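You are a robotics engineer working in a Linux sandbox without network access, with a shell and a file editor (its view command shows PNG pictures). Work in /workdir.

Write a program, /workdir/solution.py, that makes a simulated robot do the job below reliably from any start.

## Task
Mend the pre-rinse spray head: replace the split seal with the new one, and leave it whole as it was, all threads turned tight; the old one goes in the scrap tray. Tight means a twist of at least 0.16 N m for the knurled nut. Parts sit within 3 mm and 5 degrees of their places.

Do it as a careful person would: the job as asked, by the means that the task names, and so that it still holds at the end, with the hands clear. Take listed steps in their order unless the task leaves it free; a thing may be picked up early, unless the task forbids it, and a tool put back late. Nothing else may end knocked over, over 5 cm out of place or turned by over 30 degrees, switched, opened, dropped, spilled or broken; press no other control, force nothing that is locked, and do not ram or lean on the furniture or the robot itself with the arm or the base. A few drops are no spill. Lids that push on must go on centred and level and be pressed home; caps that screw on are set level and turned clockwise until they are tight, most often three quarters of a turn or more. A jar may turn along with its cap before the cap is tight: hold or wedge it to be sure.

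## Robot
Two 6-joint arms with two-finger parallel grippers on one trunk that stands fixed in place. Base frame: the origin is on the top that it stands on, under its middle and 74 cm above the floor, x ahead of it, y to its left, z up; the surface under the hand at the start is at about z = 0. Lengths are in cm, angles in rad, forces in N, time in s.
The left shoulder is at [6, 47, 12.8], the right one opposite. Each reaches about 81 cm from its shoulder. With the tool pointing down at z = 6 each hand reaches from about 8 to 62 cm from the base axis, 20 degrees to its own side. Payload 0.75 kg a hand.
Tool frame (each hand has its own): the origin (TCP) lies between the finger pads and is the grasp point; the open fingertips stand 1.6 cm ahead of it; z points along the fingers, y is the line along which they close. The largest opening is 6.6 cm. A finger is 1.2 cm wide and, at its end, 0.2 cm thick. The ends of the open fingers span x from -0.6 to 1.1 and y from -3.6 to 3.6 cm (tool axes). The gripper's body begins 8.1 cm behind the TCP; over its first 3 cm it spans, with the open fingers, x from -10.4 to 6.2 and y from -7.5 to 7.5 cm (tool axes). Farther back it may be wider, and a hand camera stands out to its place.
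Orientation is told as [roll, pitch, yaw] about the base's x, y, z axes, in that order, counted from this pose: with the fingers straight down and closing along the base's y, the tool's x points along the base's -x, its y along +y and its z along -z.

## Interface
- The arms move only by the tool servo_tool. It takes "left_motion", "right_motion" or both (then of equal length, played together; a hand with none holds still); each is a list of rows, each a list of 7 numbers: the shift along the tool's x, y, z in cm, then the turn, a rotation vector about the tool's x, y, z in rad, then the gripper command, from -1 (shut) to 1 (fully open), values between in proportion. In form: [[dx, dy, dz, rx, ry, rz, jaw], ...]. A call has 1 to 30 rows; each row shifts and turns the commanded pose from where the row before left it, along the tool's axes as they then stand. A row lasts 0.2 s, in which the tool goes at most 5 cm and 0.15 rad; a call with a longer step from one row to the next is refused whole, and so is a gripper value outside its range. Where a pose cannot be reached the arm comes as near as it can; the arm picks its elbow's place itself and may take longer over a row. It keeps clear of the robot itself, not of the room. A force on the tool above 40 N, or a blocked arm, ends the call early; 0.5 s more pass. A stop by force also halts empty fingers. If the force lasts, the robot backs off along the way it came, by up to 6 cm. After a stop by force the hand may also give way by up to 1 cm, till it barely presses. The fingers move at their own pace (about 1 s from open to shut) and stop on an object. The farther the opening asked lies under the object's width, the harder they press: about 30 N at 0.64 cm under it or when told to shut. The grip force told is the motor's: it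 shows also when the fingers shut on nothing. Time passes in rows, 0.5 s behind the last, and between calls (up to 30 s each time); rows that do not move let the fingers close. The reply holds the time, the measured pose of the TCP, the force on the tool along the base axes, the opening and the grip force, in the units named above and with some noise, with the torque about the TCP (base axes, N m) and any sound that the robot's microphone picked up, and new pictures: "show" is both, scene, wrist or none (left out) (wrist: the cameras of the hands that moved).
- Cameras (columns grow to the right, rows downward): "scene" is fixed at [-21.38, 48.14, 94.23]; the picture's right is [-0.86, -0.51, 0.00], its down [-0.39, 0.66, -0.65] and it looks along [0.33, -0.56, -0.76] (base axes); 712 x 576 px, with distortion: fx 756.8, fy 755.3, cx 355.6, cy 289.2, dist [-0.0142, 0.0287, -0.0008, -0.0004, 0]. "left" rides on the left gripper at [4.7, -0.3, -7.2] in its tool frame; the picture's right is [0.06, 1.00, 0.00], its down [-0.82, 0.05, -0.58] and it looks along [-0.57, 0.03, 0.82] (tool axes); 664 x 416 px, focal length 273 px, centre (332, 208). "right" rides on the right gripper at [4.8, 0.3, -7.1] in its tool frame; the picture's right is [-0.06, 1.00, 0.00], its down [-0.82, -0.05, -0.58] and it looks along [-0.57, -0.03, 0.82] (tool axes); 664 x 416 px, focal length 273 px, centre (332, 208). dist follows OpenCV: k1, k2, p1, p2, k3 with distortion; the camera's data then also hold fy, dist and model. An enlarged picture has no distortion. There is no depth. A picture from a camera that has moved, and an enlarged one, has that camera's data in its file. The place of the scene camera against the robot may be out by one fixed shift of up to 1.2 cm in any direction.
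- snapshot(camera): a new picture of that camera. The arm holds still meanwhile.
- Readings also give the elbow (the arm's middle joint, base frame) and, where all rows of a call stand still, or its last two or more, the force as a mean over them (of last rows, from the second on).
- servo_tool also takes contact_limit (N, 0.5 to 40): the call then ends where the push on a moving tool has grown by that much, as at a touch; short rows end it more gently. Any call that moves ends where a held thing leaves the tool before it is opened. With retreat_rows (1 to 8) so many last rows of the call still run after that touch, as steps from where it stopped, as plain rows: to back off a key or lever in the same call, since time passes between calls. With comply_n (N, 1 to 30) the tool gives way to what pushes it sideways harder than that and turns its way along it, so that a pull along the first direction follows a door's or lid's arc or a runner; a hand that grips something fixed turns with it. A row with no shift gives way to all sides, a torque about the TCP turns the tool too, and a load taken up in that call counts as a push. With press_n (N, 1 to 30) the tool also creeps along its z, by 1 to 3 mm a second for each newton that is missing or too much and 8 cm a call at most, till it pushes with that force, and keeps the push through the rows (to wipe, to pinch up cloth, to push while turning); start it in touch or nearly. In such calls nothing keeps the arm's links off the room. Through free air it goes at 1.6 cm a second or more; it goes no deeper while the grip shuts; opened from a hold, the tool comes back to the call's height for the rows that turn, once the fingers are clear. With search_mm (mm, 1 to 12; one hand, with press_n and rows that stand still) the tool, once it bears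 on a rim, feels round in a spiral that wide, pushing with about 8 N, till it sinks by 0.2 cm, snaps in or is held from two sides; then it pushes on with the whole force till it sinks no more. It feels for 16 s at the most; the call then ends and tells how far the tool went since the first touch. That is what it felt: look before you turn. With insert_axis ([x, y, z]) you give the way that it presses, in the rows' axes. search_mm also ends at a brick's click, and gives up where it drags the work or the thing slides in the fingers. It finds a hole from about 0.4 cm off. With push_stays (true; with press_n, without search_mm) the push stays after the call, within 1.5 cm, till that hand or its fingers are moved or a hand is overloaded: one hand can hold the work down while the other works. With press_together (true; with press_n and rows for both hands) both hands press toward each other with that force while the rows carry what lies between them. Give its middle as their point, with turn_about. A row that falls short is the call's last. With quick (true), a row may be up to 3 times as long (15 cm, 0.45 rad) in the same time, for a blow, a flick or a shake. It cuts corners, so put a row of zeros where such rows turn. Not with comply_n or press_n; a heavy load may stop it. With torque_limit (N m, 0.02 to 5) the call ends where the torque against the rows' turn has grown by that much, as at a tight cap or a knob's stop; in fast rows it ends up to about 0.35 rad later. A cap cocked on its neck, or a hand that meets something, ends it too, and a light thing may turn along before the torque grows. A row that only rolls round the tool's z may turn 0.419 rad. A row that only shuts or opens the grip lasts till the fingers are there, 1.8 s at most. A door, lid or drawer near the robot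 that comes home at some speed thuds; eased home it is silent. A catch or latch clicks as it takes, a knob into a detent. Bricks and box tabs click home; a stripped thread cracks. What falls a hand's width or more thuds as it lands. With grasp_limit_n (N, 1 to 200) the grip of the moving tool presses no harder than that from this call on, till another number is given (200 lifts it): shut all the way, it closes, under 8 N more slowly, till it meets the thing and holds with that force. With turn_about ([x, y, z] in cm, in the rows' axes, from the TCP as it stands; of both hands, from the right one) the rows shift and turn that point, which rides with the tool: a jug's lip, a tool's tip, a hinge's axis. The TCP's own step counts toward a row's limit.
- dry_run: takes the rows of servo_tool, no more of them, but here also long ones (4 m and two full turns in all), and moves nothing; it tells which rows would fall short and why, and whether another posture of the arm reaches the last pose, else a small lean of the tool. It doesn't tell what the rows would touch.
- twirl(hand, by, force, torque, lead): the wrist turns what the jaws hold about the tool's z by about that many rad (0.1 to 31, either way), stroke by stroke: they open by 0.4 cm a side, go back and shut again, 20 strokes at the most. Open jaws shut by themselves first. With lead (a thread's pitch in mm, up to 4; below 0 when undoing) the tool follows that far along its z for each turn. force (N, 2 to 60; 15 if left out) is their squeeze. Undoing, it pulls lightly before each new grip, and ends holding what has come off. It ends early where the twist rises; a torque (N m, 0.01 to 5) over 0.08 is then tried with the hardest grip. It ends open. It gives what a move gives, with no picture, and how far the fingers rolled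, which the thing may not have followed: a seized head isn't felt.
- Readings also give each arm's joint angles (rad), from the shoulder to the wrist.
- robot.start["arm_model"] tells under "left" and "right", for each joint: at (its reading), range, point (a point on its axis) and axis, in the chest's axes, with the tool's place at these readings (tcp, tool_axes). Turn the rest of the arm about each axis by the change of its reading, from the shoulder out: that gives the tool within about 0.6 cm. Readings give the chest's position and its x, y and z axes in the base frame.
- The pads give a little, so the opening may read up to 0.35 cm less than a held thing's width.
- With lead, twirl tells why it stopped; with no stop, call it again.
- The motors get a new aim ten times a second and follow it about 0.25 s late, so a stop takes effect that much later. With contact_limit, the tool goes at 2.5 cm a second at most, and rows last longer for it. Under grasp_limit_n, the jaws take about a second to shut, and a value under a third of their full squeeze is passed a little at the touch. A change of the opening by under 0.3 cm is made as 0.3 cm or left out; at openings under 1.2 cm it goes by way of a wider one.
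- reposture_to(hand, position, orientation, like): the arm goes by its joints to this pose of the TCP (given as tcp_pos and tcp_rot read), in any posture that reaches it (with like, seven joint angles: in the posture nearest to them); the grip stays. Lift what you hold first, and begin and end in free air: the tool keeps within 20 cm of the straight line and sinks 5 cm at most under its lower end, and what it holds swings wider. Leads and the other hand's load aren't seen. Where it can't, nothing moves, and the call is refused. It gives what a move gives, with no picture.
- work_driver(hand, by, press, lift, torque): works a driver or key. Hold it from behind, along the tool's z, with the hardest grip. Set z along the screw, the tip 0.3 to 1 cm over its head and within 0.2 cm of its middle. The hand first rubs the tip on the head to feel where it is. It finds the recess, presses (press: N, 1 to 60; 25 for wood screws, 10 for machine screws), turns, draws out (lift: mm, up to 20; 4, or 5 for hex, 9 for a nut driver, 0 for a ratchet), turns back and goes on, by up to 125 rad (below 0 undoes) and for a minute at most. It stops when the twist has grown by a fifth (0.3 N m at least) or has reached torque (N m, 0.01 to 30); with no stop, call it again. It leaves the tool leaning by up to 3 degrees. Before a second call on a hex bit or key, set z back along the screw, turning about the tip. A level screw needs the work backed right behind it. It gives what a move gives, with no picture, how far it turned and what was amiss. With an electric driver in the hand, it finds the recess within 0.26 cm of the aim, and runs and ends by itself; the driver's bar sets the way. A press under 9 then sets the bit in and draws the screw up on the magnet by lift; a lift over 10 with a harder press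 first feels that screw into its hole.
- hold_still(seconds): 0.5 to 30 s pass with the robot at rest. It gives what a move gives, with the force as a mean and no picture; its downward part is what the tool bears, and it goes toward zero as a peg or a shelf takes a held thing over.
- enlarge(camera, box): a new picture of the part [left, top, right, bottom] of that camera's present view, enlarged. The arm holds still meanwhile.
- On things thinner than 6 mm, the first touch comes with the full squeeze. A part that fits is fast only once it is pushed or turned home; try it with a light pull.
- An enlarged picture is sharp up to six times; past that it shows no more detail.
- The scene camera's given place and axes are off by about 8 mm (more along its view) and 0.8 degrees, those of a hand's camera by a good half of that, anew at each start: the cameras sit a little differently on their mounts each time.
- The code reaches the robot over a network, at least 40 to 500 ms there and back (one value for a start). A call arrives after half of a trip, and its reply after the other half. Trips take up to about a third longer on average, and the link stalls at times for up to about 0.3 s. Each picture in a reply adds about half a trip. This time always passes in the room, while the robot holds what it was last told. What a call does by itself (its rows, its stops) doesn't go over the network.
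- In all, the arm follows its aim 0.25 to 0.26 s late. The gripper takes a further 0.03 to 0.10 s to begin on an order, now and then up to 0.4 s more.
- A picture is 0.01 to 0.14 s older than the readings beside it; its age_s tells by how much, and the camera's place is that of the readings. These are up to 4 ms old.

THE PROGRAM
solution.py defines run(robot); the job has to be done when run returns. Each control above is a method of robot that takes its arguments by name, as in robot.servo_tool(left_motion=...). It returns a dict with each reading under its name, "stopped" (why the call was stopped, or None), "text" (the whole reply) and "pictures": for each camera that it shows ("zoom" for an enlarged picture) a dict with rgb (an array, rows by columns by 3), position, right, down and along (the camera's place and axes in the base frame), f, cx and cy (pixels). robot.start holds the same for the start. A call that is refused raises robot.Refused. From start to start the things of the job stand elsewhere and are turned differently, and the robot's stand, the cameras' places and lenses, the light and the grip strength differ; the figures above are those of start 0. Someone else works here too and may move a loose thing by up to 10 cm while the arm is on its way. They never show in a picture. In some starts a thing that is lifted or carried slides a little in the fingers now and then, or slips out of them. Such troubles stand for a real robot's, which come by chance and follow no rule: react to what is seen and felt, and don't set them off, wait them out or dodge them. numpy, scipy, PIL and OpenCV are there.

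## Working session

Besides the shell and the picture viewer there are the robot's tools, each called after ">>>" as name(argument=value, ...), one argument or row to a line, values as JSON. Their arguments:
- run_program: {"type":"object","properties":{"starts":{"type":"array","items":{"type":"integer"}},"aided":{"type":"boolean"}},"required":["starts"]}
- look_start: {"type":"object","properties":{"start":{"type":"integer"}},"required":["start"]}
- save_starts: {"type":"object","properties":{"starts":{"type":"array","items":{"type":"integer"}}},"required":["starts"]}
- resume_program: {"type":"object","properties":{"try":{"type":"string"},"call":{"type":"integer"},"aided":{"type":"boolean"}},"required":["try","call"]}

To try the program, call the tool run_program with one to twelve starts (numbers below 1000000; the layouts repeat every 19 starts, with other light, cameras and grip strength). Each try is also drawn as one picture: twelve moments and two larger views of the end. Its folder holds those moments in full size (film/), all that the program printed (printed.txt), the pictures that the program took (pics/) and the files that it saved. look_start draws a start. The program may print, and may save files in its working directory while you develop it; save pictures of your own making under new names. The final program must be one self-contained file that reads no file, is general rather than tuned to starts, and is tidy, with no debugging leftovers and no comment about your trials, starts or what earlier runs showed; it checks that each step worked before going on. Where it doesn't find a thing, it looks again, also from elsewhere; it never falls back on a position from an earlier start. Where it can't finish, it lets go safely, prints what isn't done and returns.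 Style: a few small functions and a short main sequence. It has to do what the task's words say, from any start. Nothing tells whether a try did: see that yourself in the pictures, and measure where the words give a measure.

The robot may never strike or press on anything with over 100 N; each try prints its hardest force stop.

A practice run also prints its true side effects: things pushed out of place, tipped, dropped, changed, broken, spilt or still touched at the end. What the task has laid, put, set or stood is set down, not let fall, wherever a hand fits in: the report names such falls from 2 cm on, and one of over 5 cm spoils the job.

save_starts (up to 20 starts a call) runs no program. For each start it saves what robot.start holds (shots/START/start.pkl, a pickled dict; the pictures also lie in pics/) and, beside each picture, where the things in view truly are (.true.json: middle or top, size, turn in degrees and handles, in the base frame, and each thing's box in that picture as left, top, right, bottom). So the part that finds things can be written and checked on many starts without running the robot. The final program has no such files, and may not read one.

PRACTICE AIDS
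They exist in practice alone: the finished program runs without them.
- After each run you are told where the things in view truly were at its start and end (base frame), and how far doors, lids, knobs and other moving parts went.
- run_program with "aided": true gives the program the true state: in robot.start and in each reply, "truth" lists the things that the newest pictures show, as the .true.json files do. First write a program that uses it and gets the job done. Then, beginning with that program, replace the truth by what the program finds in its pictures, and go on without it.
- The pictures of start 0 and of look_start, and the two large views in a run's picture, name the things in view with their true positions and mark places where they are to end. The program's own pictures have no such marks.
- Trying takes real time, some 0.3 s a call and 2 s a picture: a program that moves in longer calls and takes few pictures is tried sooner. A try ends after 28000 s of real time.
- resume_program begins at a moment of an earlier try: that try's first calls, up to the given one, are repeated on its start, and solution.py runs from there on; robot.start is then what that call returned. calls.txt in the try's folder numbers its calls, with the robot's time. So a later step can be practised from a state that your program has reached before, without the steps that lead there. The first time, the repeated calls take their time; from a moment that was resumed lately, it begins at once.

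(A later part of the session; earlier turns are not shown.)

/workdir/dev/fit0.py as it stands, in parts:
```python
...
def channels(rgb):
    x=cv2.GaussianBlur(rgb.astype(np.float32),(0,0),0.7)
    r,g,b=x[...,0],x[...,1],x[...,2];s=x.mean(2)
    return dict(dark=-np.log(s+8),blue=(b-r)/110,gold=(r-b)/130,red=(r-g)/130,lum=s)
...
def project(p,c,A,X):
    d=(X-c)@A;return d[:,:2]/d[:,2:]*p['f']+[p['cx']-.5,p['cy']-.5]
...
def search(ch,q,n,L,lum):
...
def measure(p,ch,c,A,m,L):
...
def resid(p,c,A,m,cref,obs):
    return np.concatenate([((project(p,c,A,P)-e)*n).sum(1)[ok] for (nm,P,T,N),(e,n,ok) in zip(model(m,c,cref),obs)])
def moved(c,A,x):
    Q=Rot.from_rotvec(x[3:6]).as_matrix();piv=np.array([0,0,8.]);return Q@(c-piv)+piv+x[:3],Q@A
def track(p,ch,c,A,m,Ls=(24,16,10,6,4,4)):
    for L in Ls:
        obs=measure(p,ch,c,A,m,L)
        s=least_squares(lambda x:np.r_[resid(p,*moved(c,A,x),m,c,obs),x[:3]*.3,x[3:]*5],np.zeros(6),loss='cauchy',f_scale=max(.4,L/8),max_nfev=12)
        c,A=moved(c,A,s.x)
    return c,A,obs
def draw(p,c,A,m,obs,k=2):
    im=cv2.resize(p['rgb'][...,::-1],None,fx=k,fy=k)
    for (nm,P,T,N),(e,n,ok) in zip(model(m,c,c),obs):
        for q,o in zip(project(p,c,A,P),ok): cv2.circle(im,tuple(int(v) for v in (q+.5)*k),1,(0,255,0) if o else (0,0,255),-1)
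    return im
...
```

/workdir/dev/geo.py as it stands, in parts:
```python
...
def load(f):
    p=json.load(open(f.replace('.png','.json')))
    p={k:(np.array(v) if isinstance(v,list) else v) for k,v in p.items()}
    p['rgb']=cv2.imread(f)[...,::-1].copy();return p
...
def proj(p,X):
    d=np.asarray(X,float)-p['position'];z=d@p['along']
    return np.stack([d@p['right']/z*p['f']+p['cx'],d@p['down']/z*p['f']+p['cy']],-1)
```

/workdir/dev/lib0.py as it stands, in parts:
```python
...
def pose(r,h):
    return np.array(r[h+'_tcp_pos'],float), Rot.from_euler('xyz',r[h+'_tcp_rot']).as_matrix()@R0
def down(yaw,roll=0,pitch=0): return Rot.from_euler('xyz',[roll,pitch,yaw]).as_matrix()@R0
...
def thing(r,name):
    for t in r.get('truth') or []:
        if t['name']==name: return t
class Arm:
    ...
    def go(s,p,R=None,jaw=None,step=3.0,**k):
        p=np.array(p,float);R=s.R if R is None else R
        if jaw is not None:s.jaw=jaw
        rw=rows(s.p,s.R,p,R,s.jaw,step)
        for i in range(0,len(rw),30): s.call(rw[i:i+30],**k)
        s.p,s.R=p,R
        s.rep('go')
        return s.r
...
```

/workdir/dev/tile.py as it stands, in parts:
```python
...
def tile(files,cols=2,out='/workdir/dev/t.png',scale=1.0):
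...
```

View /workdir/dev/t.png

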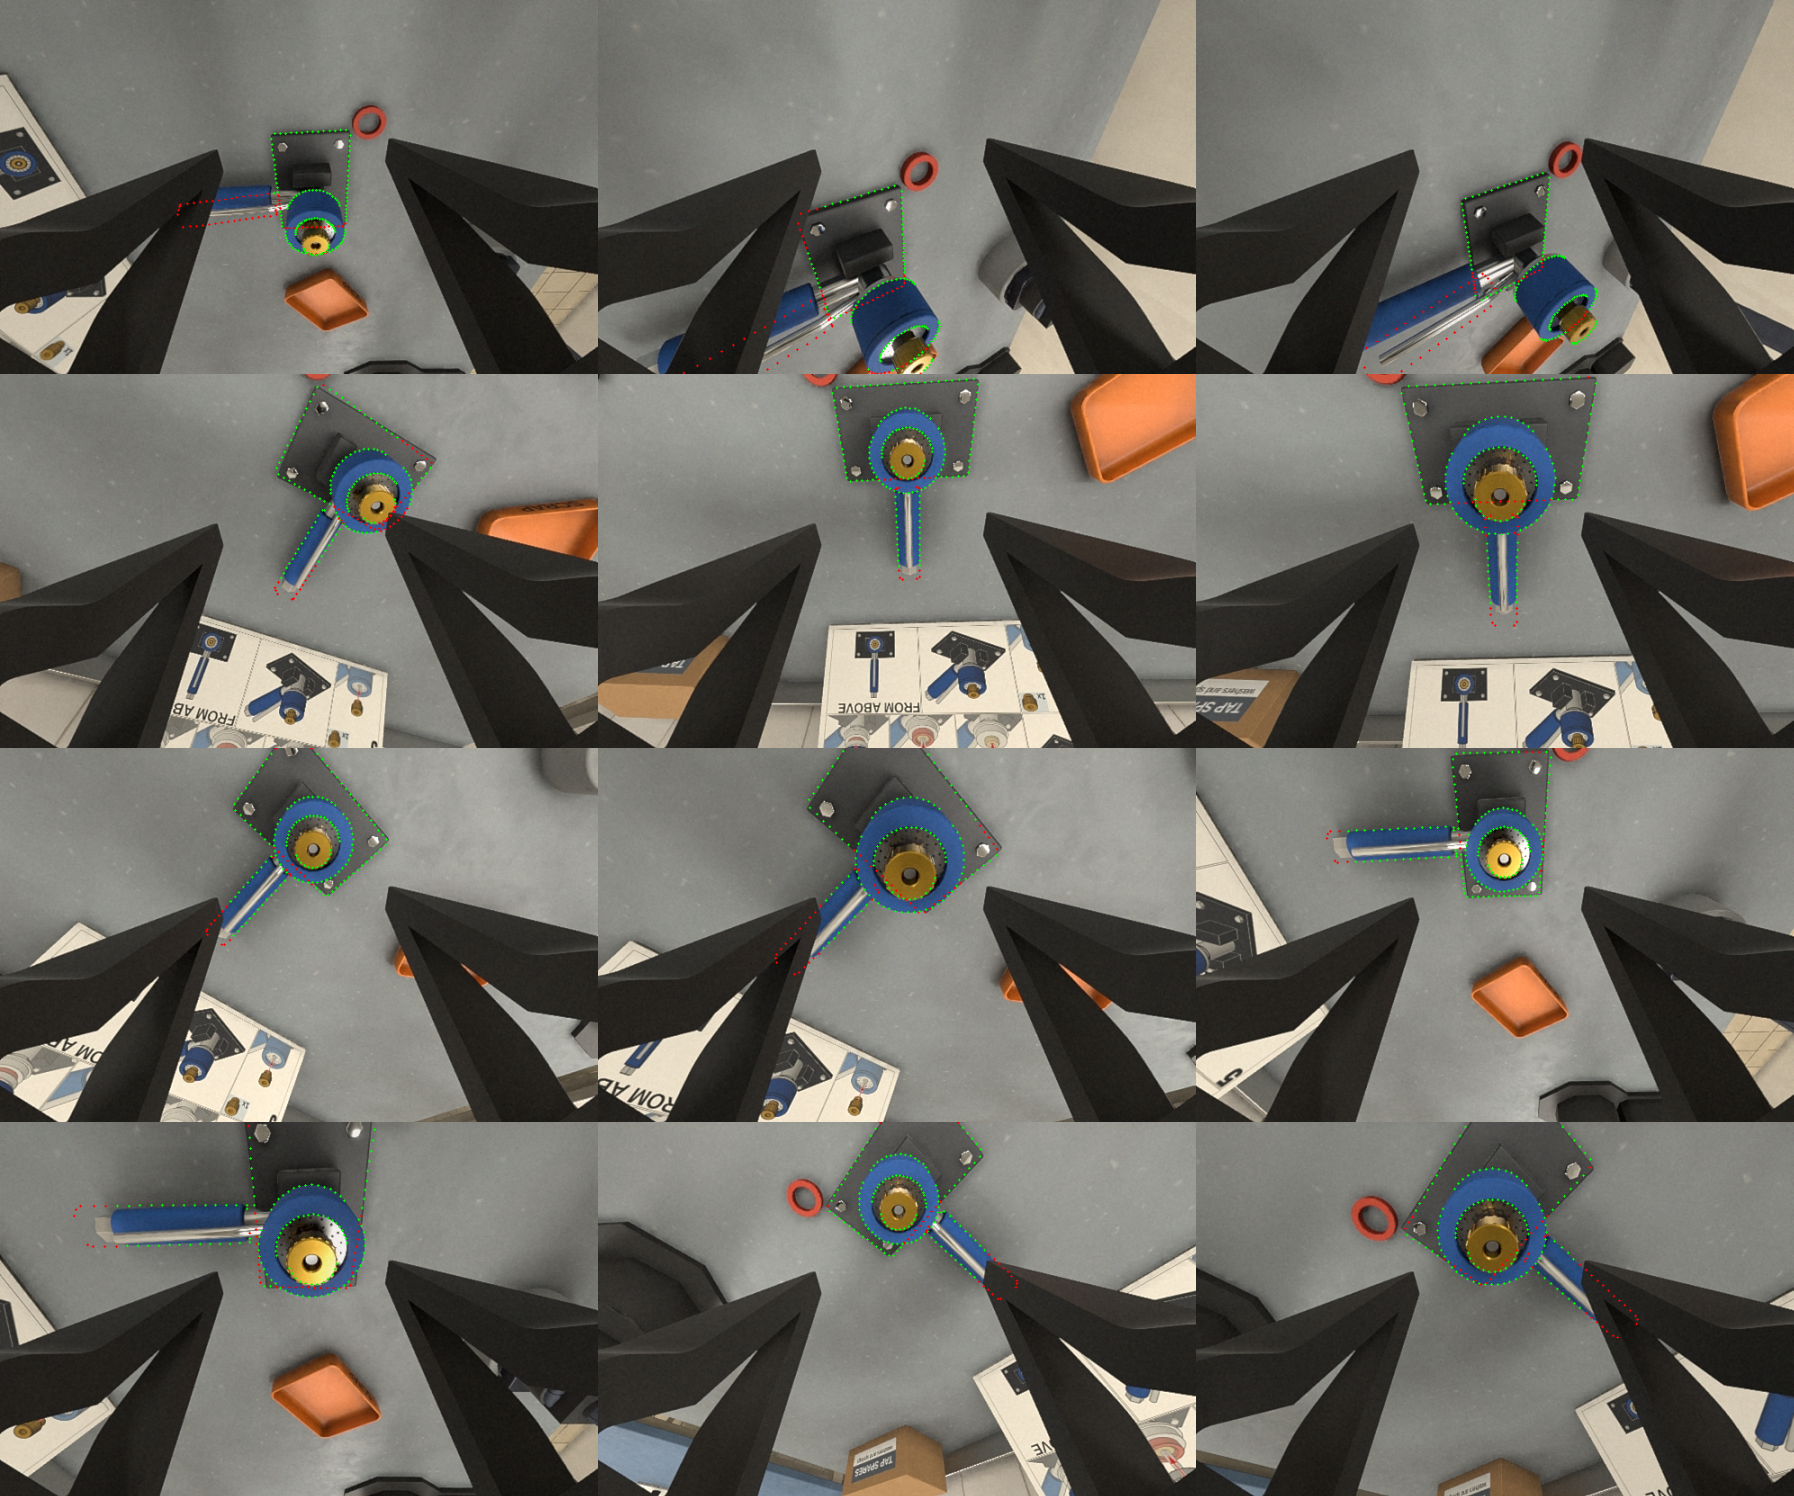

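```bash
cd /workdir; cat > dev/b1.py <<'E'
from dev.fit0 import *
from dev.tile import tile
fs=sorted(glob.glob('runs/005_start18/pics/0[0-9][0-9]_right.png'))[1:]+sorted(glob.glob('runs/005_start18/pics/*zoom.png'))
H=np.array([22.5,-13,0]);m=dict(M);m.update(hs=0.0,hz=3.0,hr=1.3,h0=4.5,h1=14.5)
V=[]
for f in fs:
    p=load(f);ch=channels(p['rgb']);c0,A0=cam(p);c0=c0-H
    c,A,obs=track(p,ch,c0+[.3,-.3,0],A0,m);V.append([p,ch,c,A,obs,c0,A0])
keys=['pz','rr','rz0','ri','nr','hs','hz','hr','h0','h1','rz1']
for it,L in enumerate([12,8,5,4,3]):
    for v in V: v[4]=measure(v[0],v[1],v[2],v[3],m,L)
    def F(x):
        mm=dict(m);mm.update({k:m[k]+x[i] for i,k in enumerate(keys)});n=len(keys)
        return np.concatenate([resid(v[0],*moved(v[2],v[3],x[n+6*i:n+6*i+6]),mm,v[2],v[4]) for i,v in enumerate(V)])
    s=least_squares(F,np.zeros(len(keys)+6*len(V)),loss='cauchy',f_scale=max(.4,L/6),max_nfev=6)
    m.update({k:m[k]+s.x[i] for i,k in enumerate(keys)});n=len(keys)
    for i,v in enumerate(V): v[2],v[3]=moved(v[2],v[3],s.x[n+6*i:n+6*i+6])
    print({k:round(float(m[k]),3) for k in keys})
for f,(p,ch,c,A,obs,c0,A0) in zip(fs,V):
    print(f[-13:],c-c0,np.degrees(Rot.from_matrix(A@A0.T).as_rotvec()),np.median(np.abs(resid(p,c,A,m,c,obs))))
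tile([draw(v[0],v[2],v[3],m,v[4],1) for v in [V[2],V[9],V[5],V[12]]],2,scale=1)
E
time python3 -m dev.b1
```

```text
{'pz': 0.641, 'rr': 2.877, 'rz0': 6.075, 'ri': 1.935, 'nr': 1.273, 'hs': -0.007, 'hz': 2.75, 'hr': 1.38, 'h0': 4.794, 'h1': 14.727, 'rz1': 9.459}
{'pz': 0.647, 'rr': 2.882, 'rz0': 6.069, 'ri': 1.938, 'nr': 1.268, 'hs': -0.001, 'hz': 2.626, 'hr': 1.385, 'h0': 5.18, 'h1': 14.854, 'rz1': 9.443}
{'pz': 0.64, 'rr': 2.881, 'rz0': 6.066, 'ri': 1.938, 'nr': 1.267, 'hs': -0.002, 'hz': 2.639, 'hr': 1.386, 'h0': 5.186, 'h1': 14.852, 'rz1': 9.438}
{'pz': 0.638, 'rr': 2.881, 'rz0': 6.064, 'ri': 1.938, 'nr': 1.266, 'hs': -0.002, 'hz': 2.641, 'hr': 1.385, 'h0': 5.191, 'h1': 14.85, 'rz1': 9.435}
{'pz': 0.638, 'rr': 2.881, 'rz0': 6.067, 'ri': 1.938, 'nr': 1.268, 'hs': -0.001, 'hz': 2.638, 'hr': 1.385, 'h0': 5.209, 'h1': 14.844, 'rz1': 9.435}
002_right.png [ 0.565 -0.147  0.366] [-2.156 -0.824  0.555] 0.2608840592356606
005_right.png [ 0.508 -0.159  0.357] [-2.367 -0.687  2.033] 0.1854894075112994
007_right.png [ 0.485 -0.22   0.116] [-2.123 -0.151  1.855] 0.14903544914335076
011_right.png [ 0.382 -0.25   0.069] [-1.347 -0.511  0.59 ] 0.12012826193396756
013_right.png [ 0.237 -0.303 -0.018] [-0.893 -0.578  0.436] 0.10597198086272976
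015_right.png [ 0.197 -0.246  0.052] [-0.845 -0.448  0.871] 0.1411067093964076
019_right.png [ 0.373 -0.246  0.057] [-1.36  -0.592  0.464] 0.13065096544823024
021_right.png [ 0.408 -0.179  0.146] [-1.399 -0.505  0.869] 0.09428601102535583
024_right.png [ 0.518 -0.052  0.127] [-1.679 -0.949  0.408] 0.12676302583309235
027_right.png [0.507 0.042 0.224] [-1.842 -0.874  0.781] 0.1734949757550488
031_right.png [ 0.069 -0.158 -0.02 ] [-0.592 -0.894  0.598] 0.10094588523513345
033_right.png [ 0.04  -0.127  0.063] [-0.457 -0.734  0.871] 0.1010552277630925
/016_zoom.png [ 0.187 -0.244  0.021] [-0.867 -0.448  0.864] 0.17645918615456102
/022_zoom.png [ 0.402 -0.183  0.125] [-1.388 -0.513  0.893] 0.1509572833671306
/028_zoom.png [ 0.51  -0.012  0.215] [-1.754 -0.886  0.831] 0.241713638228382
/034_zoom.png [ 0.024 -0.13  -0.001] [-0.453 -0.757  0.838] 0.14511324829592093
real	0m40.187s
user	0m42.320s
sys	0m0.186s
```

View /workdir/dev/t.png

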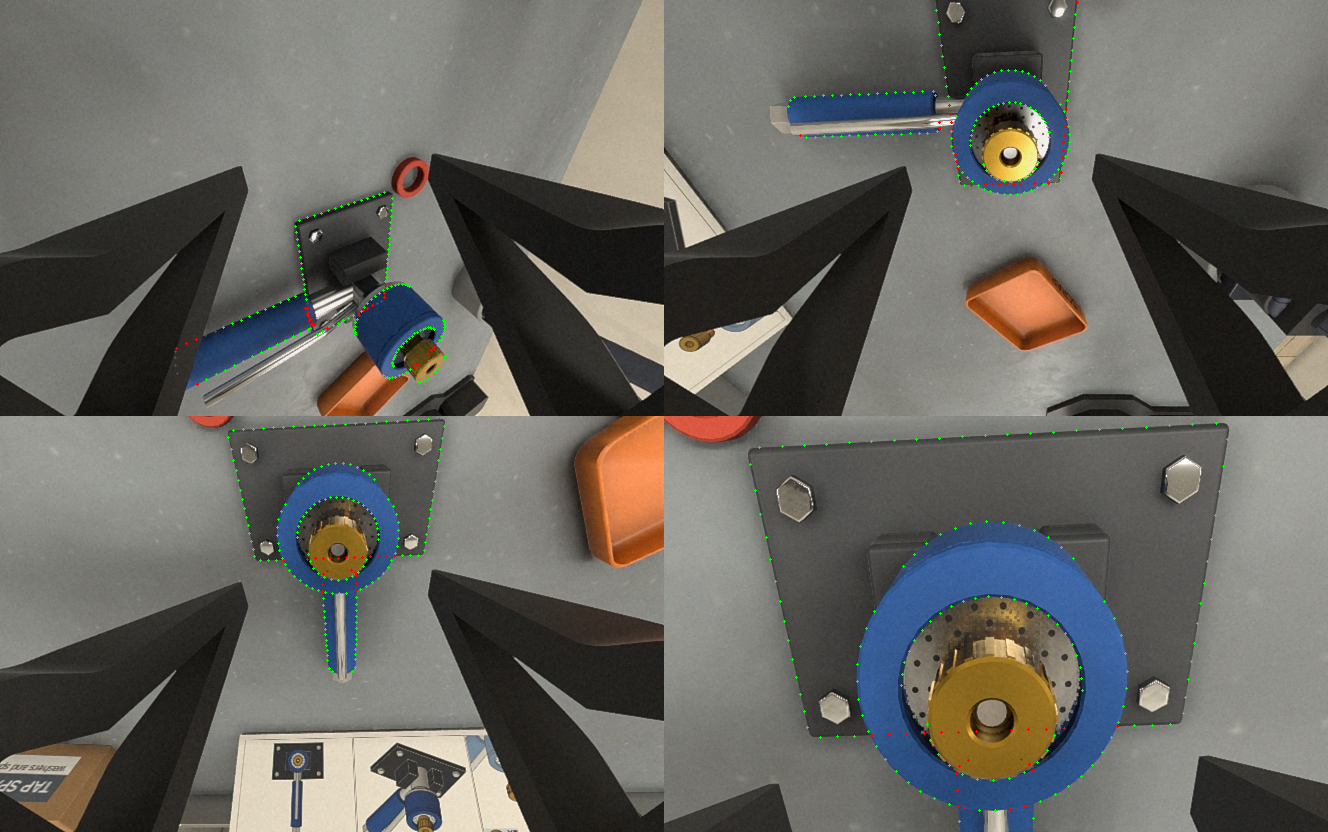

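```bash
cd /workdir; python3 -c "
from dev.geo import *
from dev.tile import tile
from scipy.spatial.transform import Rotation as Rot
import pickle
ims=[]
for s in [0,1,2,5]:
  d=pickle.load(open(f'shots/{s}/start.pkl','rb'))
  for h in ['left','right']:
    p=d['pictures'][h]
    R=Rot.from_euler('xyz',d[h+'_tcp_rot']).as_matrix()@np.diag([-1.,1,-1]);t=np.array(d[h+'_tcp_pos'])
    print(s,h,p['f'],R.T@(p['position']-t),R.T@p['right'],R.T@p['along'],p['rgb'].shape,p.get('dist'))
    im=cv2.resize(p['rgb'][100:260,172:492,::-1],None,fx=2,fy=2)
    X=np.array([[x,y,1.6] for x in(-.6,.6) for y in(-3.3,3.3)])@R.T+t
    for q in proj(p,X): cv2.circle(im,(int((q[0]-172)*2),int((q[1]-100)*2)),2,(0,255,0),-1)
    ims.append(im)
tile(ims,2,scale=0.9)
"
```

```text
0 left 272.7 [ 4.835 -0.216 -7.013] [0.06  0.998 0.   ] [-0.576  0.035  0.817] (416, 664, 3) None
0 right 272.7 [ 4.751  0.209 -7.238] [-0.059  0.998 -0.   ] [-0.577 -0.034  0.816] (416, 664, 3) None
1 left 272.7 [ 4.799 -0.258 -7.087] [ 0.06   0.998 -0.003] [-0.574  0.036  0.818] (416, 664, 3) None
1 right 272.7 [ 4.78   0.254 -7.176] [-0.06   0.998 -0.001] [-0.575 -0.034  0.817] (416, 664, 3) None
2 left 272.7 [ 4.863 -0.24  -6.997] [ 0.059  0.998 -0.   ] [-0.574  0.034  0.818] (416, 664, 3) None
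2 right 272.7 [ 4.737  0.264 -7.212] [-0.061  0.998  0.   ] [-0.573 -0.035  0.819] (416, 664, 3) None
5 left 272.7 [ 4.746 -0.397 -7.027] [0.058 0.998 0.   ] [-0.573  0.033  0.819] (416, 664, 3) None
5 right 272.7 [ 4.685  0.314 -7.217] [-0.06   0.998  0.   ] [-0.574 -0.035  0.818] (416, 664, 3) None
```

View /workdir/dev/t.png

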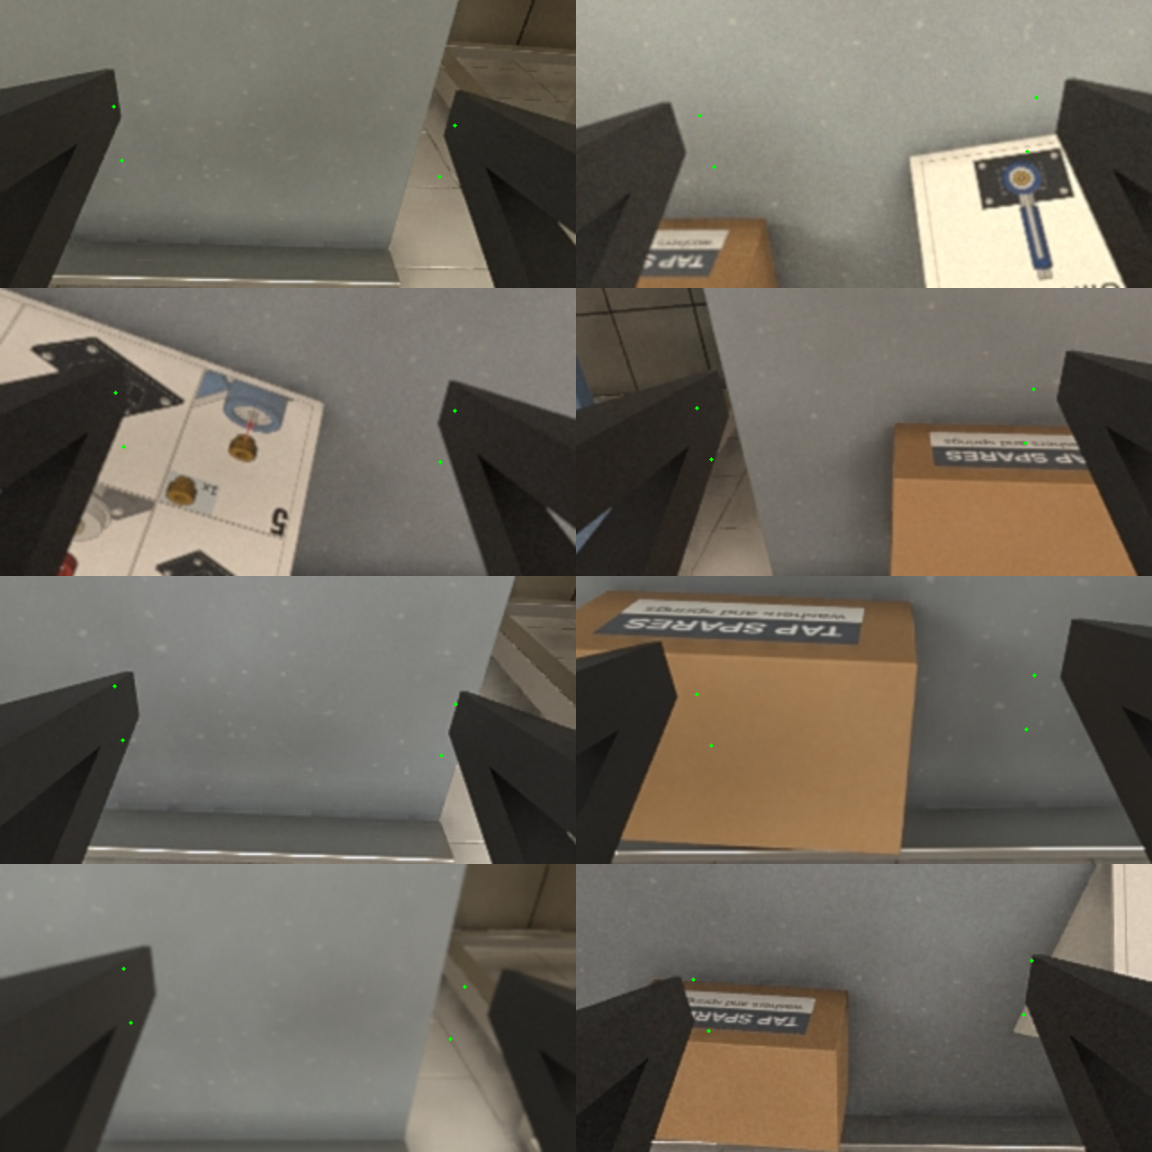

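```bash
cd /workdir; cat dev/lib0.py > solution.py; cat >> solution.py <<'E'
def run(robot):
    c=np.array(thing(robot.start,'knurled nut')['centre'])
    h='right' if c[1]<0 else 'left'; sg=1 if h=='left' else -1
    a=Arm(robot,h)
    a.rep=lambda t:None
    log=[]
    def snap(tag,box=None):
        r=robot.enlarge(camera=h,box=box) if box else robot.snapshot(camera=h); log.append((tag,h,c,a.r,r)); return r
    a.go([c[0],c[1]+sg*8,25],down(0))
    a.go([c[0],c[1],23],down(0))
    a.go([c[0],c[1],19],down(0));a.go(a.p)
    for yaw in [0,0.5,1.0,1.57,0.8,0,-0.5,-1.0,0]:
        a.go(a.p,down(-sg*yaw));a.go(a.p);snap('roll')
    a.go([c[0]-2,c[1]+sg*18,16],down(-sg*0.8))
    for j in [1,0.4,-0.2,-0.7]:
        a.go(a.p,jaw=j);a.go(a.p);snap('jaw')
    a.go(a.p,jaw=1)
    pickle.dump(log,open('log.pkl','wb'))
E
```

```text
(no output)
```

>>> run_program(
  starts=[18,14,8,1],
  aided=true,
)

```text
start 18: the program ran to its end; ended at 44 s after 45 calls; force stops 0; side effects: none; picture: runs/006_start18/film.png
truly, at the start (base frame, cm): new seal middle [16.0, -20.8, 0.5], turned 78.0 degrees; spray face middle [22.5, -13.0, 8.4], turned -90.0 degrees; bumper ring middle [22.5, -13.0, 7.7], turned -90.0 degrees; knurled nut middle [22.5, -13.0, 9.9], turned -90.0 degrees; spray scrap top [20.6, 10.9, 0.4], turned -56.0 degrees; leaflet middle [62.2, -6.6, 13.3], turned -89.0 degrees
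truly, at the end (base frame, cm): new seal middle [16.0, -20.8, 0.5], turned 78.0 degrees; spray face middle [22.5, -13.0, 8.4], turned -90.0 degrees; bumper ring middle [22.5, -13.0, 7.7], turned -90.0 degrees; knurled nut middle [22.5, -13.0, 9.9], turned -90.0 degrees; spray scrap top [20.6, 10.9, 0.4], turned -56.0 degrees; scrap tray middle [20.6, 10.9, 1.3], turned -56.0 degrees

start 14: the program ran to its end; ended at 47 s after 45 calls; force stops 0; side effects: none; picture: runs/006_start14/film.png
truly, at the start (base frame, cm): new seal middle [12.6, -9.2, 0.5], turned 152.0 degrees; spray face middle [22.5, 2.0, 8.4], turned -90.0 degrees; bumper ring middle [22.5, 2.0, 7.7], turned -90.0 degrees; knurled nut middle [22.5, 2.0, 9.9], turned -90.0 degrees; spray scrap top [19.7, 31.0, 0.4], turned -116.0 degrees; scrap tray middle [19.7, 31.0, 1.3], turned -116.0 degrees; leaflet middle [56.7, 3.6, 13.3], turned -87.0 degrees; tap spares box middle [61.5, -44.0, 5.0], turned -95.0 degrees
truly, at the end (base frame, cm): new seal middle [12.6, -9.2, 0.5], turned 152.0 degrees; spray face middle [22.5, 2.0, 8.4], turned -90.0 degrees; bumper ring middle [22.5, 2.0, 7.7], turned -90.0 degrees; knurled nut middle [22.5, 2.0, 9.9], turned -90.0 degrees; spray scrap top [19.7, 31.0, 0.4], turned -116.0 degrees; scrap tray middle [19.7, 31.0, 1.3], turned -116.0 degrees; leaflet middle [56.7, 3.6, 13.3], turned -87.0 degrees; tap spares box middle [61.5, -44.0, 5.0], turned -95.0 degrees

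start 8: the program ran to its end; ended at 42 s after 45 calls; force stops 0; side effects: none; picture: runs/006_start8/film.png
truly, at the start (base frame, cm): new seal middle [29.5, -17.4, 0.5], turned 41.0 degrees; spray face middle [27.5, -8.0, 8.4], turned -90.0 degrees; bumper ring middle [27.5, -8.0, 7.7], turned -90.0 degrees; knurled nut middle [27.5, -8.0, 9.9], turned -90.0 degrees; spray scrap top [35.7, 22.9, 0.4], turned -97.0 degrees; scrap tray middle [35.7, 22.9, 1.3], turned -97.0 degrees; leaflet middle [66.7, 0.0, 13.3], turned -93.0 degrees
truly, at the end (base frame, cm): new seal middle [29.5, -17.4, 0.5], turned 41.0 degrees; spray face middle [27.5, -8.0, 8.4], turned -90.0 degrees; bumper ring middle [27.5, -8.0, 7.7], turned -90.0 degrees; knurled nut middle [27.5, -8.0, 9.9], turned -90.0 degrees; spray scrap top [35.7, 22.9, 0.4], turned -97.0 degrees; scrap tray middle [35.7, 22.9, 1.3], turned -97.0 degrees; leaflet middle [66.7, 0.0, 13.3], turned -93.0 degrees

start 1: the program ran to its end; ended at 52 s after 45 calls; force stops 0; side effects: none; picture: runs/006_start1/film.png
truly, at the start (base frame, cm): new seal middle [10.2, -14.7, 0.5], turned 115.0 degrees; spray face middle [12.5, 7.0, 8.4], turned -90.0 degrees; bumper ring middle [12.5, 7.0, 7.7], turned -90.0 degrees; knurled nut middle [12.5, 7.0, 9.9], turned -90.0 degrees; spray scrap top [3.6, 24.9, 0.4], turned -74.0 degrees; leaflet middle [45.2, 11.0, 13.3], turned -106.0 degrees; tap spares box middle [51.5, -39.0, 5.0], turned -95.0 degrees; scrap tray middle [3.6, 24.9, 1.3], turned -74.0 degrees
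truly, at the end (base frame, cm): new seal middle [10.2, -14.7, 0.5], turned 115.0 degrees; spray face middle [12.5, 7.0, 8.4], turned -90.0 degrees; bumper ring middle [12.5, 7.0, 7.7], turned -90.0 degrees; knurled nut middle [12.5, 7.0, 9.9], turned -90.0 degrees; spray scrap top [3.6, 24.9, 0.4], turned -74.0 degrees; scrap tray middle [3.6, 24.9, 1.3], turned -74.0 degrees; tap spares box middle [51.5, -39.0, 5.0], turned -95.0 degrees; leaflet middle [45.2, 11.0, 13.3], turned -106.0 degrees
```

```bash
cd /workdir; cat > dev/b2.py <<'E'
from dev.fit0 import *
from dev.tile import tile
m=dict(M);m.update({'pz': 0.638, 'rr': 2.881, 'rz0': 6.067, 'ri': 1.938, 'nr': 1.268, 'hs': 0, 'hz': 2.638, 'hr': 1.385, 'h0': 5.209, 'h1': 14.844, 'rz1': 9.435})
R0=np.diag([-1.,1,-1])
out={};ims=[]
for s in [18,14,8,1]:
    log=pickle.load(open(f'runs/006_start{s}/log.pkl','rb'));D=[]
    print('start',s)
    d=np.zeros(3);Q=np.eye(3)
    for tag,h,c_,r,sn in log:
        if tag!='roll':continue
        p=sn['pictures'][h];H=c_*[1,1,0];c0,A0=cam(p);c0=c0-H
        t=np.array(r[h+'_tcp_pos'])-H;R=Rot.from_euler('xyz',r[h+'_tcp_rot']).as_matrix()@R0
        c,A,obs=track(p,channels(p['rgb']),c0+d,Q@A0,m,(30,30,24,16,10,6,4,4));d=c-c0;Q=A@A0.T
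        D.append((t,R,c0,A0,c,A))
        print(' yaw %5.2f'%r[h+'_tcp_rot'][2],'mount',R.T@(c0-t),'dc',c-c0,np.degrees(Rot.from_matrix(A@A0.T).as_rotvec()),'%.2f'%np.median(np.abs(resid(p,c,A,m,c,obs))))
    ims.append(draw(p,c,A,m,obs,1))
    # hand-eye: true cam = E * read * X
    mt=np.mean([R.T@(c0-t) for t,R,c0,A0,c,A in D],0);mR=Rot.from_matrix([R.T@A0 for t,R,c0,A0,c,A in D]).mean().as_matrix()
    def F(x):
        o=[]
        for t,R,c0,A0,c,A in D:
            Rt=Rot.from_rotvec(x[3:6]).as_matrix()@R;tt=t+x[:3]
            o+=[tt+Rt@(mt+[x[6],x[7],0])-c,10*Rot.from_matrix(Rt@Rot.from_rotvec([x[8],x[9],0]).as_matrix()@mR@A.T).as_rotvec()]
        return np.concatenate(o)
    r=least_squares(F,np.zeros(10));x=r.x
    print(' E',x[:3],np.degrees(x[3:6]),'X',x[6:8],np.degrees(x[8:]),'rms',r.fun.reshape(-1,6).std(0))
    out[s]=(h,mt+[x[6],x[7],0],Rot.from_rotvec([x[8],x[9],0]).as_matrix()@mR,[(r[h+'_grip_width'],sn['pictures'][h]) for tag,h,c_,r,sn in log if tag=='jaw'])
pickle.dump(out,open('dev/handeye.pkl','wb'))
tile([p['rgb'][...,::-1] for s in (18,1) for w,p in out[s][3]],4,scale=0.6)
E
python3 -m dev.b2
```

```text
start 18
 yaw -0.00 mount [ 4.776  0.26  -7.213] dc [ 0.197 -0.261 -0.014] [-0.878 -0.58   0.606] 0.11
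 yaw  0.49 mount [ 4.794  0.327 -7.205] dc [ 0.33  -0.279  0.043] [-1.139 -0.552  0.62 ] 0.12
 yaw  0.99 mount [ 4.791  0.319 -7.202] dc [ 0.432 -0.168  0.103] [-1.499 -0.659  0.6  ] 0.11
 yaw  1.56 mount [ 4.779  0.338 -7.183] dc [ 0.496 -0.032  0.158] [-1.701 -0.93   0.545] 0.14
 yaw  0.81 mount [ 4.795  0.285 -7.187] dc [ 0.41  -0.199  0.096] [-1.38  -0.587  0.626] 0.10
 yaw  0.00 mount [ 4.799  0.26  -7.194] dc [ 0.222 -0.276 -0.006] [-0.846 -0.543  0.637] 0.14
 yaw -0.50 mount [ 4.787  0.25  -7.174] dc [ 0.099 -0.213 -0.015] [-0.635 -0.731  0.61 ] 0.12
 yaw -1.00 mount [ 4.763  0.221 -7.183] dc [ 0.053 -0.127 -0.027] [-0.475 -0.94   0.663] 0.11
 yaw  0.00 mount [ 4.776  0.258 -7.184] dc [ 0.203 -0.265  0.006] [-0.848 -0.524  0.604] 0.09
 E [ 0.337 -0.17   0.092] [-1.075 -1.103  0.616] X [-0.008 -0.189] [-0.194  0.567] rms [0.012 0.009 0.011 0.006 0.006 0.007]
start 14
 yaw -0.00 mount [ 4.699 -0.277 -6.995] dc [0.645 0.431 0.752] [-1.265  2.262 -1.609] 0.19
 yaw -0.49 mount [ 4.757 -0.205 -6.989] dc [0.658 0.122 0.683] [-1.326  2.192 -1.638] 0.17
 yaw -0.99 mount [ 4.799 -0.183 -7.005] dc [ 0.534 -0.167  0.554] [-1.326  2.235 -1.662] 0.14
 yaw -1.57 mount [ 4.828 -0.198 -7.042] dc [ 0.235 -0.33   0.397] [-1.468  2.24  -1.531] 0.16
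 yaw -0.81 mount [ 4.753 -0.212 -7.01 ] dc [ 0.588 -0.035  0.64 ] [-1.324  2.208 -1.687] 0.14
 yaw -0.00 mount [ 4.734 -0.264 -7.018] dc [0.611 0.456 0.744] [-1.252  2.225 -1.603] 0.21
 yaw  0.50 mount [ 4.728 -0.278 -6.993] dc [0.479 0.678 0.783] [-1.196  2.291 -1.558] 0.16
 yaw  1.00 mount [ 4.761 -0.308 -7.015] dc [0.227 0.892 0.73 ] [-1.289  2.333 -1.632] 0.15
 yaw  0.01 mount [ 4.758 -0.235 -7.017] dc [0.638 0.408 0.742] [-1.215  2.214 -1.567] 0.18
 E [-0.172  0.11   0.564] [-1.366  2.364 -1.607] X [-0.552  0.033] [-0.113 -0.106] rms [0.02  0.018 0.016 0.008 0.006 0.008]
start 8
 yaw  0.00 mount [ 4.721  0.269 -7.219] dc [ 0.144 -0.24   0.572] [-0.755  1.371  1.856] 0.13
 yaw  0.49 mount [ 4.736  0.23  -7.194] dc [ 0.09  -0.383  0.612] [-0.856  1.444  1.855] 0.14
 yaw  0.99 mount [ 4.754  0.217 -7.205] dc [ 0.104 -0.485  0.586] [-1.085  1.487  1.796] 0.12
 yaw  1.57 mount [ 4.772  0.248 -7.24 ] dc [ 0.187 -0.613  0.515] [-1.243  1.386  1.713] 0.17
 yaw  0.81 mount [ 4.71   0.258 -7.224] dc [ 0.086 -0.485  0.595] [-0.997  1.475  1.836] 0.12
 yaw  0.00 mount [ 4.709  0.27  -7.193] dc [ 0.136 -0.241  0.577] [-0.782  1.351  1.837] 0.15
 yaw -0.50 mount [ 4.725  0.281 -7.183] dc [ 0.283 -0.13   0.54 ] [-0.724  1.282  1.816] 0.13
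 yaw -1.00 mount [ 4.705  0.321 -7.197] dc [ 0.419 -0.131  0.442] [-0.683  1.164  1.887] 0.13
 yaw  0.00 mount [ 4.724  0.26  -7.194] dc [ 0.167 -0.227  0.574] [-0.753  1.408  1.843] 0.13
 E [ 0.266 -0.563  0.47 ] [-1.011  1.233  1.828] X [0.234 0.364] [-0.22   0.168] rms [0.014 0.018 0.011 0.01  0.007 0.01 ]
start 1
 yaw -0.01 mount [ 4.813 -0.254 -7.049] dc [0.503 0.363 1.182] [0.357 3.003 1.821] 0.13
 yaw -0.50 mount [ 4.827 -0.287 -7.055] dc [0.474 0.364 1.168] [0.32  2.982 1.815] 0.14
 yaw -1.00 mount [ 4.801 -0.285 -7.052] dc [0.384 0.327 1.109] [0.364 3.003 1.87 ] 0.11
 yaw -1.57 mount [ 4.766 -0.344 -7.054] dc [0.294 0.363 0.958] [0.304 2.947 1.962] 0.12
 yaw -0.81 mount [ 4.808 -0.312 -7.033] dc [0.447 0.333 1.152] [0.347 3.042 1.843] 0.10
 yaw -0.00 mount [ 4.796 -0.229 -7.075] dc [0.518 0.351 1.161] [0.344 3.026 1.83 ] 0.15
 yaw  0.49 mount [ 4.807 -0.228 -7.054] dc [0.574 0.445 1.141] [0.306 3.081 1.91 ] 0.13
 yaw  0.99 mount [ 4.736 -0.229 -7.062] dc [0.524 0.544 1.033] [0.184 3.011 1.845] 0.11
 yaw  0.00 mount [ 4.838 -0.242 -7.066] dc [0.54  0.366 1.176] [0.35  2.993 1.844] 0.14
 E [-0.03   0.542  0.942] [0.321 3.006 1.86 ] X [-0.159  0.044] [-0.015  0.025] rms [0.016 0.018 0.009 0.007 0.007 0.012]
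```

View /workdir/dev/t.png

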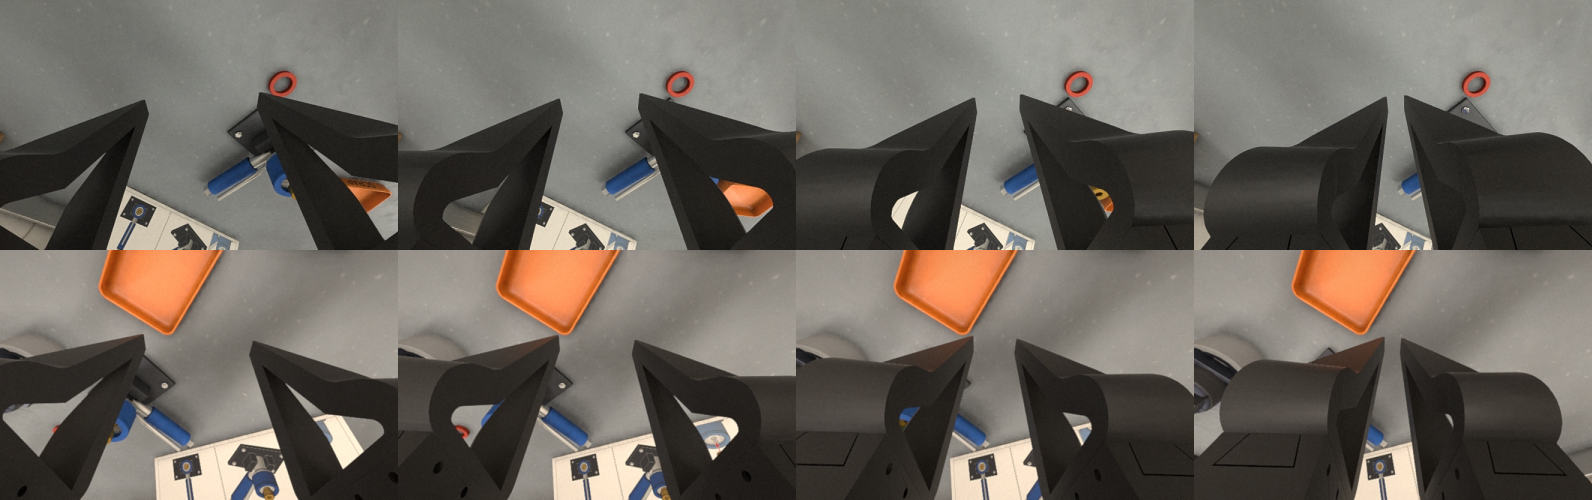

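```bash
cd /workdir; cat > dev/b3.py <<'E'
from dev.fit0 import *
from dev.tile import tile
D=pickle.load(open('dev/handeye.pkl','rb'))
g=dict(xa=1.0,xb=0.0,ya=0.,yb=0.,dxb=-.3,dyb=0.,dxa=0.0,dya=.5,ta=.2)
def fing(g,w):
    P=[];T=[];N=[]
    for s in(-1,1):
        S=np.array([1,s,1.])
        A=np.array([g['xa'],w/2+g['ya'],1.6]);B=np.array([g['xb'],w/2+g['yb'],1.6]);A2=A+[0,g['ta'],0]
        for o,d,ts,n in [(B,A-B,np.linspace(.15,.8,6),[0,-1,0]),(B,np.array([g['dxb'],g['dyb'],-1]),np.linspace(.2,3,12),[-1,-1,0]),(A2,np.array([g['dxa'],g['dya'],-1]),np.linspace(.2,2.2,10),[1,0,0])]:
            for t in ts: P.append((o+t*d)*S);T.append(d*S);N.append(n*S)
    return np.array(P),np.array(T),np.array(N,float)
def meas(p,ch,c,A,g,w,L):
    P,T,N=fing(g,w)
    q=project(p,c,A,P);t=project(p,c,A,P+.01*T)-q;n=t[:,::-1]*[1,-1];n/=np.linalg.norm(n,axis=1)[:,None]
    n*=np.sign(((project(p,c,A,P+.01*N)-q)*n).sum(1))[:,None]
    off,ok=search(ch['dark'],q,n,L,ch['lum']);return q+n*off[:,None],n,ok
V=[]
for k,(s,(h,c,A,pics)) in enumerate(D.items()):
    for w,p in pics: V.append([k,c,A,w,p,channels(p['rgb'])])
keys=[k for k in g if k!='ta'];x=np.zeros(len(keys)+8)
def un(x,v):
    gg=dict(g);gg.update({k:g[k]+x[i] for i,k in enumerate(keys)});n=len(keys)+2*v[0]
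    Q=Rot.from_rotvec([0,0,x[n+1]]).as_matrix()
    return gg,Q@v[1]+[0,0,x[n]],Q@v[2]
for L in [25,20,15,10,6,4,3,3]:
    O=[meas(v[4],v[5],*un(x,v)[1:],un(x,v)[0],v[3],L) for v in V]
    def F(x):
        o=[]
        for v,(e,n,ok) in zip(V,O):
            gg,c,A=un(x,v);o.append(((project(v[4],c,A,fing(gg,v[3])[0])-e)*n).sum(1)[ok])
        return np.concatenate(o+[x[len(keys):]*.1])
    r=least_squares(F,x,loss='cauchy',f_scale=max(.4,L/6),max_nfev=15);x=r.x
print({k:round(float(v),3) for k,v in un(x,V[0])[0].items()},x[len(keys):],np.median(np.abs(r.fun)),[v[3] for v in V])
ims=[]
for v in [V[0],V[2],V[4],V[8],V[12],V[13]]:
    gg,c,A=un(x,v);im=cv2.resize(v[4]['rgb'][100:300,152:512,::-1],None,fx=2,fy=2)
    for q in project(v[4],c,A,fing(gg,v[3])[0]): cv2.circle(im,(int((q[0]+.5-152)*2),int((q[1]+.5-100)*2)),1,(0,255,0),-1)
    ims.append(im)
tile(ims,2,scale=0.8)
for s,(h,c,A,pics) in D.items(): print(h,c,A.T)
E
python3 -m dev.b3
```

```text
{'xa': 0.792, 'xb': -0.173, 'ya': 0.007, 'yb': 0.001, 'dxb': -0.353, 'dyb': 0.1, 'dxa': 0.208, 'dya': 0.417, 'ta': 0.2} [ 0.139  0.01  -0.362 -0.007 -0.352  0.001 -0.68  -0.003] 0.1468936078519616 [6.6, 4.59, 2.58, 0.99, 6.59, 4.6, 2.6, 1.01, 6.6, 4.6, 2.6, 0.99, 6.6, 4.6, 2.6, 0.99]
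right [ 4.776  0.091 -7.192] [[-0.059  0.998 -0.003]
 [-0.823 -0.05  -0.566]
 [-0.565 -0.032  0.824]]
left [ 4.205 -0.207 -7.009] [[ 0.06   0.998 -0.001]
 [-0.816  0.048 -0.576]
 [-0.575  0.035  0.817]]
right [ 4.963  0.625 -7.205] [[-0.06   0.998 -0.003]
 [-0.819 -0.051 -0.572]
 [-0.571 -0.032  0.821]]
left [ 4.64  -0.223 -7.056] [[ 0.059  0.998 -0.001]
 [-0.817  0.048 -0.575]
 [-0.574  0.035  0.818]]
```

View /workdir/dev/t.png

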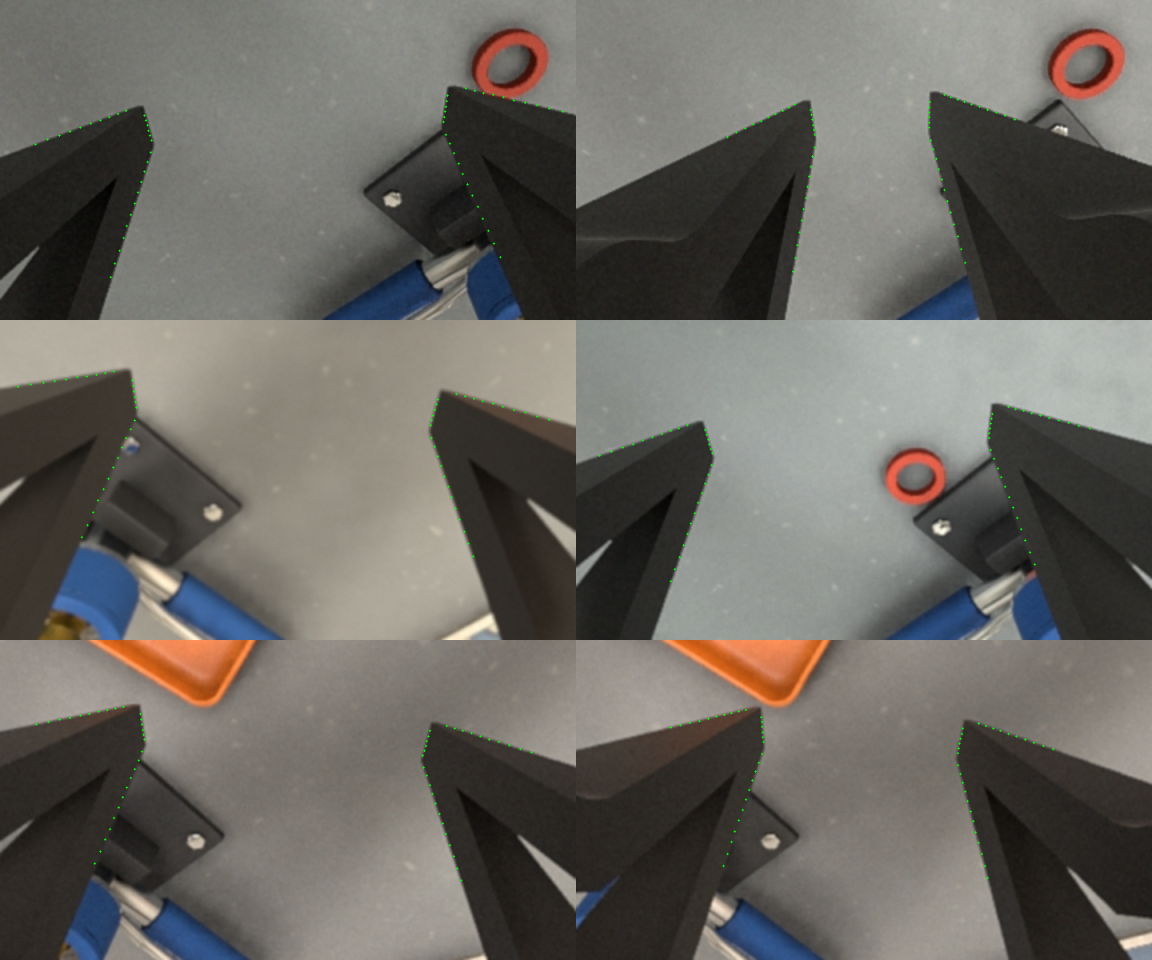

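```bash
cd /workdir; cat dev/lib0.py > solution.py; cat >> solution.py <<'E'
def run(robot):
    a=Arm(robot,'left');a.rep=lambda t:None
    log=[]
    a.go([20,22,30]);
    Rh=np.array([[0,0,1.],[1,0,0],[0,-1,0]]).T
    Rh=np.array([[0,0,-1.],[-1,0,0],[0,-1,0]]).T
    Rh[:,1]=np.cross(Rh[:,2],Rh[:,0])
    a.go([12,10,30],down(-np.pi/2))
    a.go([12,-3,36],Rh)
    p=robot.start['pictures']['scene']
    def snap():
        t,R=pose(a.r,'left');d=t-9*R[:,2]-p['position'];u=d@p['right']/(d@p['along'])*p['f']+p['cx'];v=d@p['down']/(d@p['along'])*p['f']+p['cy']
        r=robot.enlarge(camera='scene',box=[int(u-140),int(v-113),int(u+140),int(v+113)]);log.append((a.r,r))
    a.go(a.p);snap()
    a.go(a.p,jaw=0.3);a.go(a.p);snap()
    a.go(a.p,Rh@Rot.from_rotvec([0,0,np.pi/2]).as_matrix());a.go(a.p);snap()
    pickle.dump(log,open('log.pkl','wb'))
E
```

```text
(no output)
```

>>> run_program(
  starts=[12],
  aided=true,
)

```text
start 12: the program ran to its end; ended at 15 s after 11 calls; force stops 0; side effects: none; picture: runs/007_start12/film.png
truly, at the start (base frame, cm): new seal middle [20.1, -10.7, 0.5], turned -40.0 degrees; spray face middle [27.5, -13.0, 8.4], turned -90.0 degrees; bumper ring middle [27.5, -13.0, 7.7], turned -90.0 degrees; knurled nut middle [27.5, -13.0, 9.9], turned -90.0 degrees; spray scrap top [24.1, 15.1, 0.4], turned -77.0 degrees; scrap tray middle [24.1, 15.1, 1.3], turned -77.0 degrees; leaflet middle [60.9, -7.3, 13.3], turned -96.0 degrees
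truly, at the end (base frame, cm): new seal middle [20.1, -10.7, 0.5], turned -40.0 degrees; spray face middle [27.5, -13.0, 8.4], turned -90.0 degrees; bumper ring middle [27.5, -13.0, 7.7], turned -90.0 degrees; knurled nut middle [27.5, -13.0, 9.9], turned -90.0 degrees; spray scrap top [24.1, 15.1, 0.4], turned -77.0 degrees; leaflet middle [60.9, -7.3, 13.3], turned -96.0 degrees; scrap tray middle [24.1, 15.1, 1.3], turned -77.0 degrees
```

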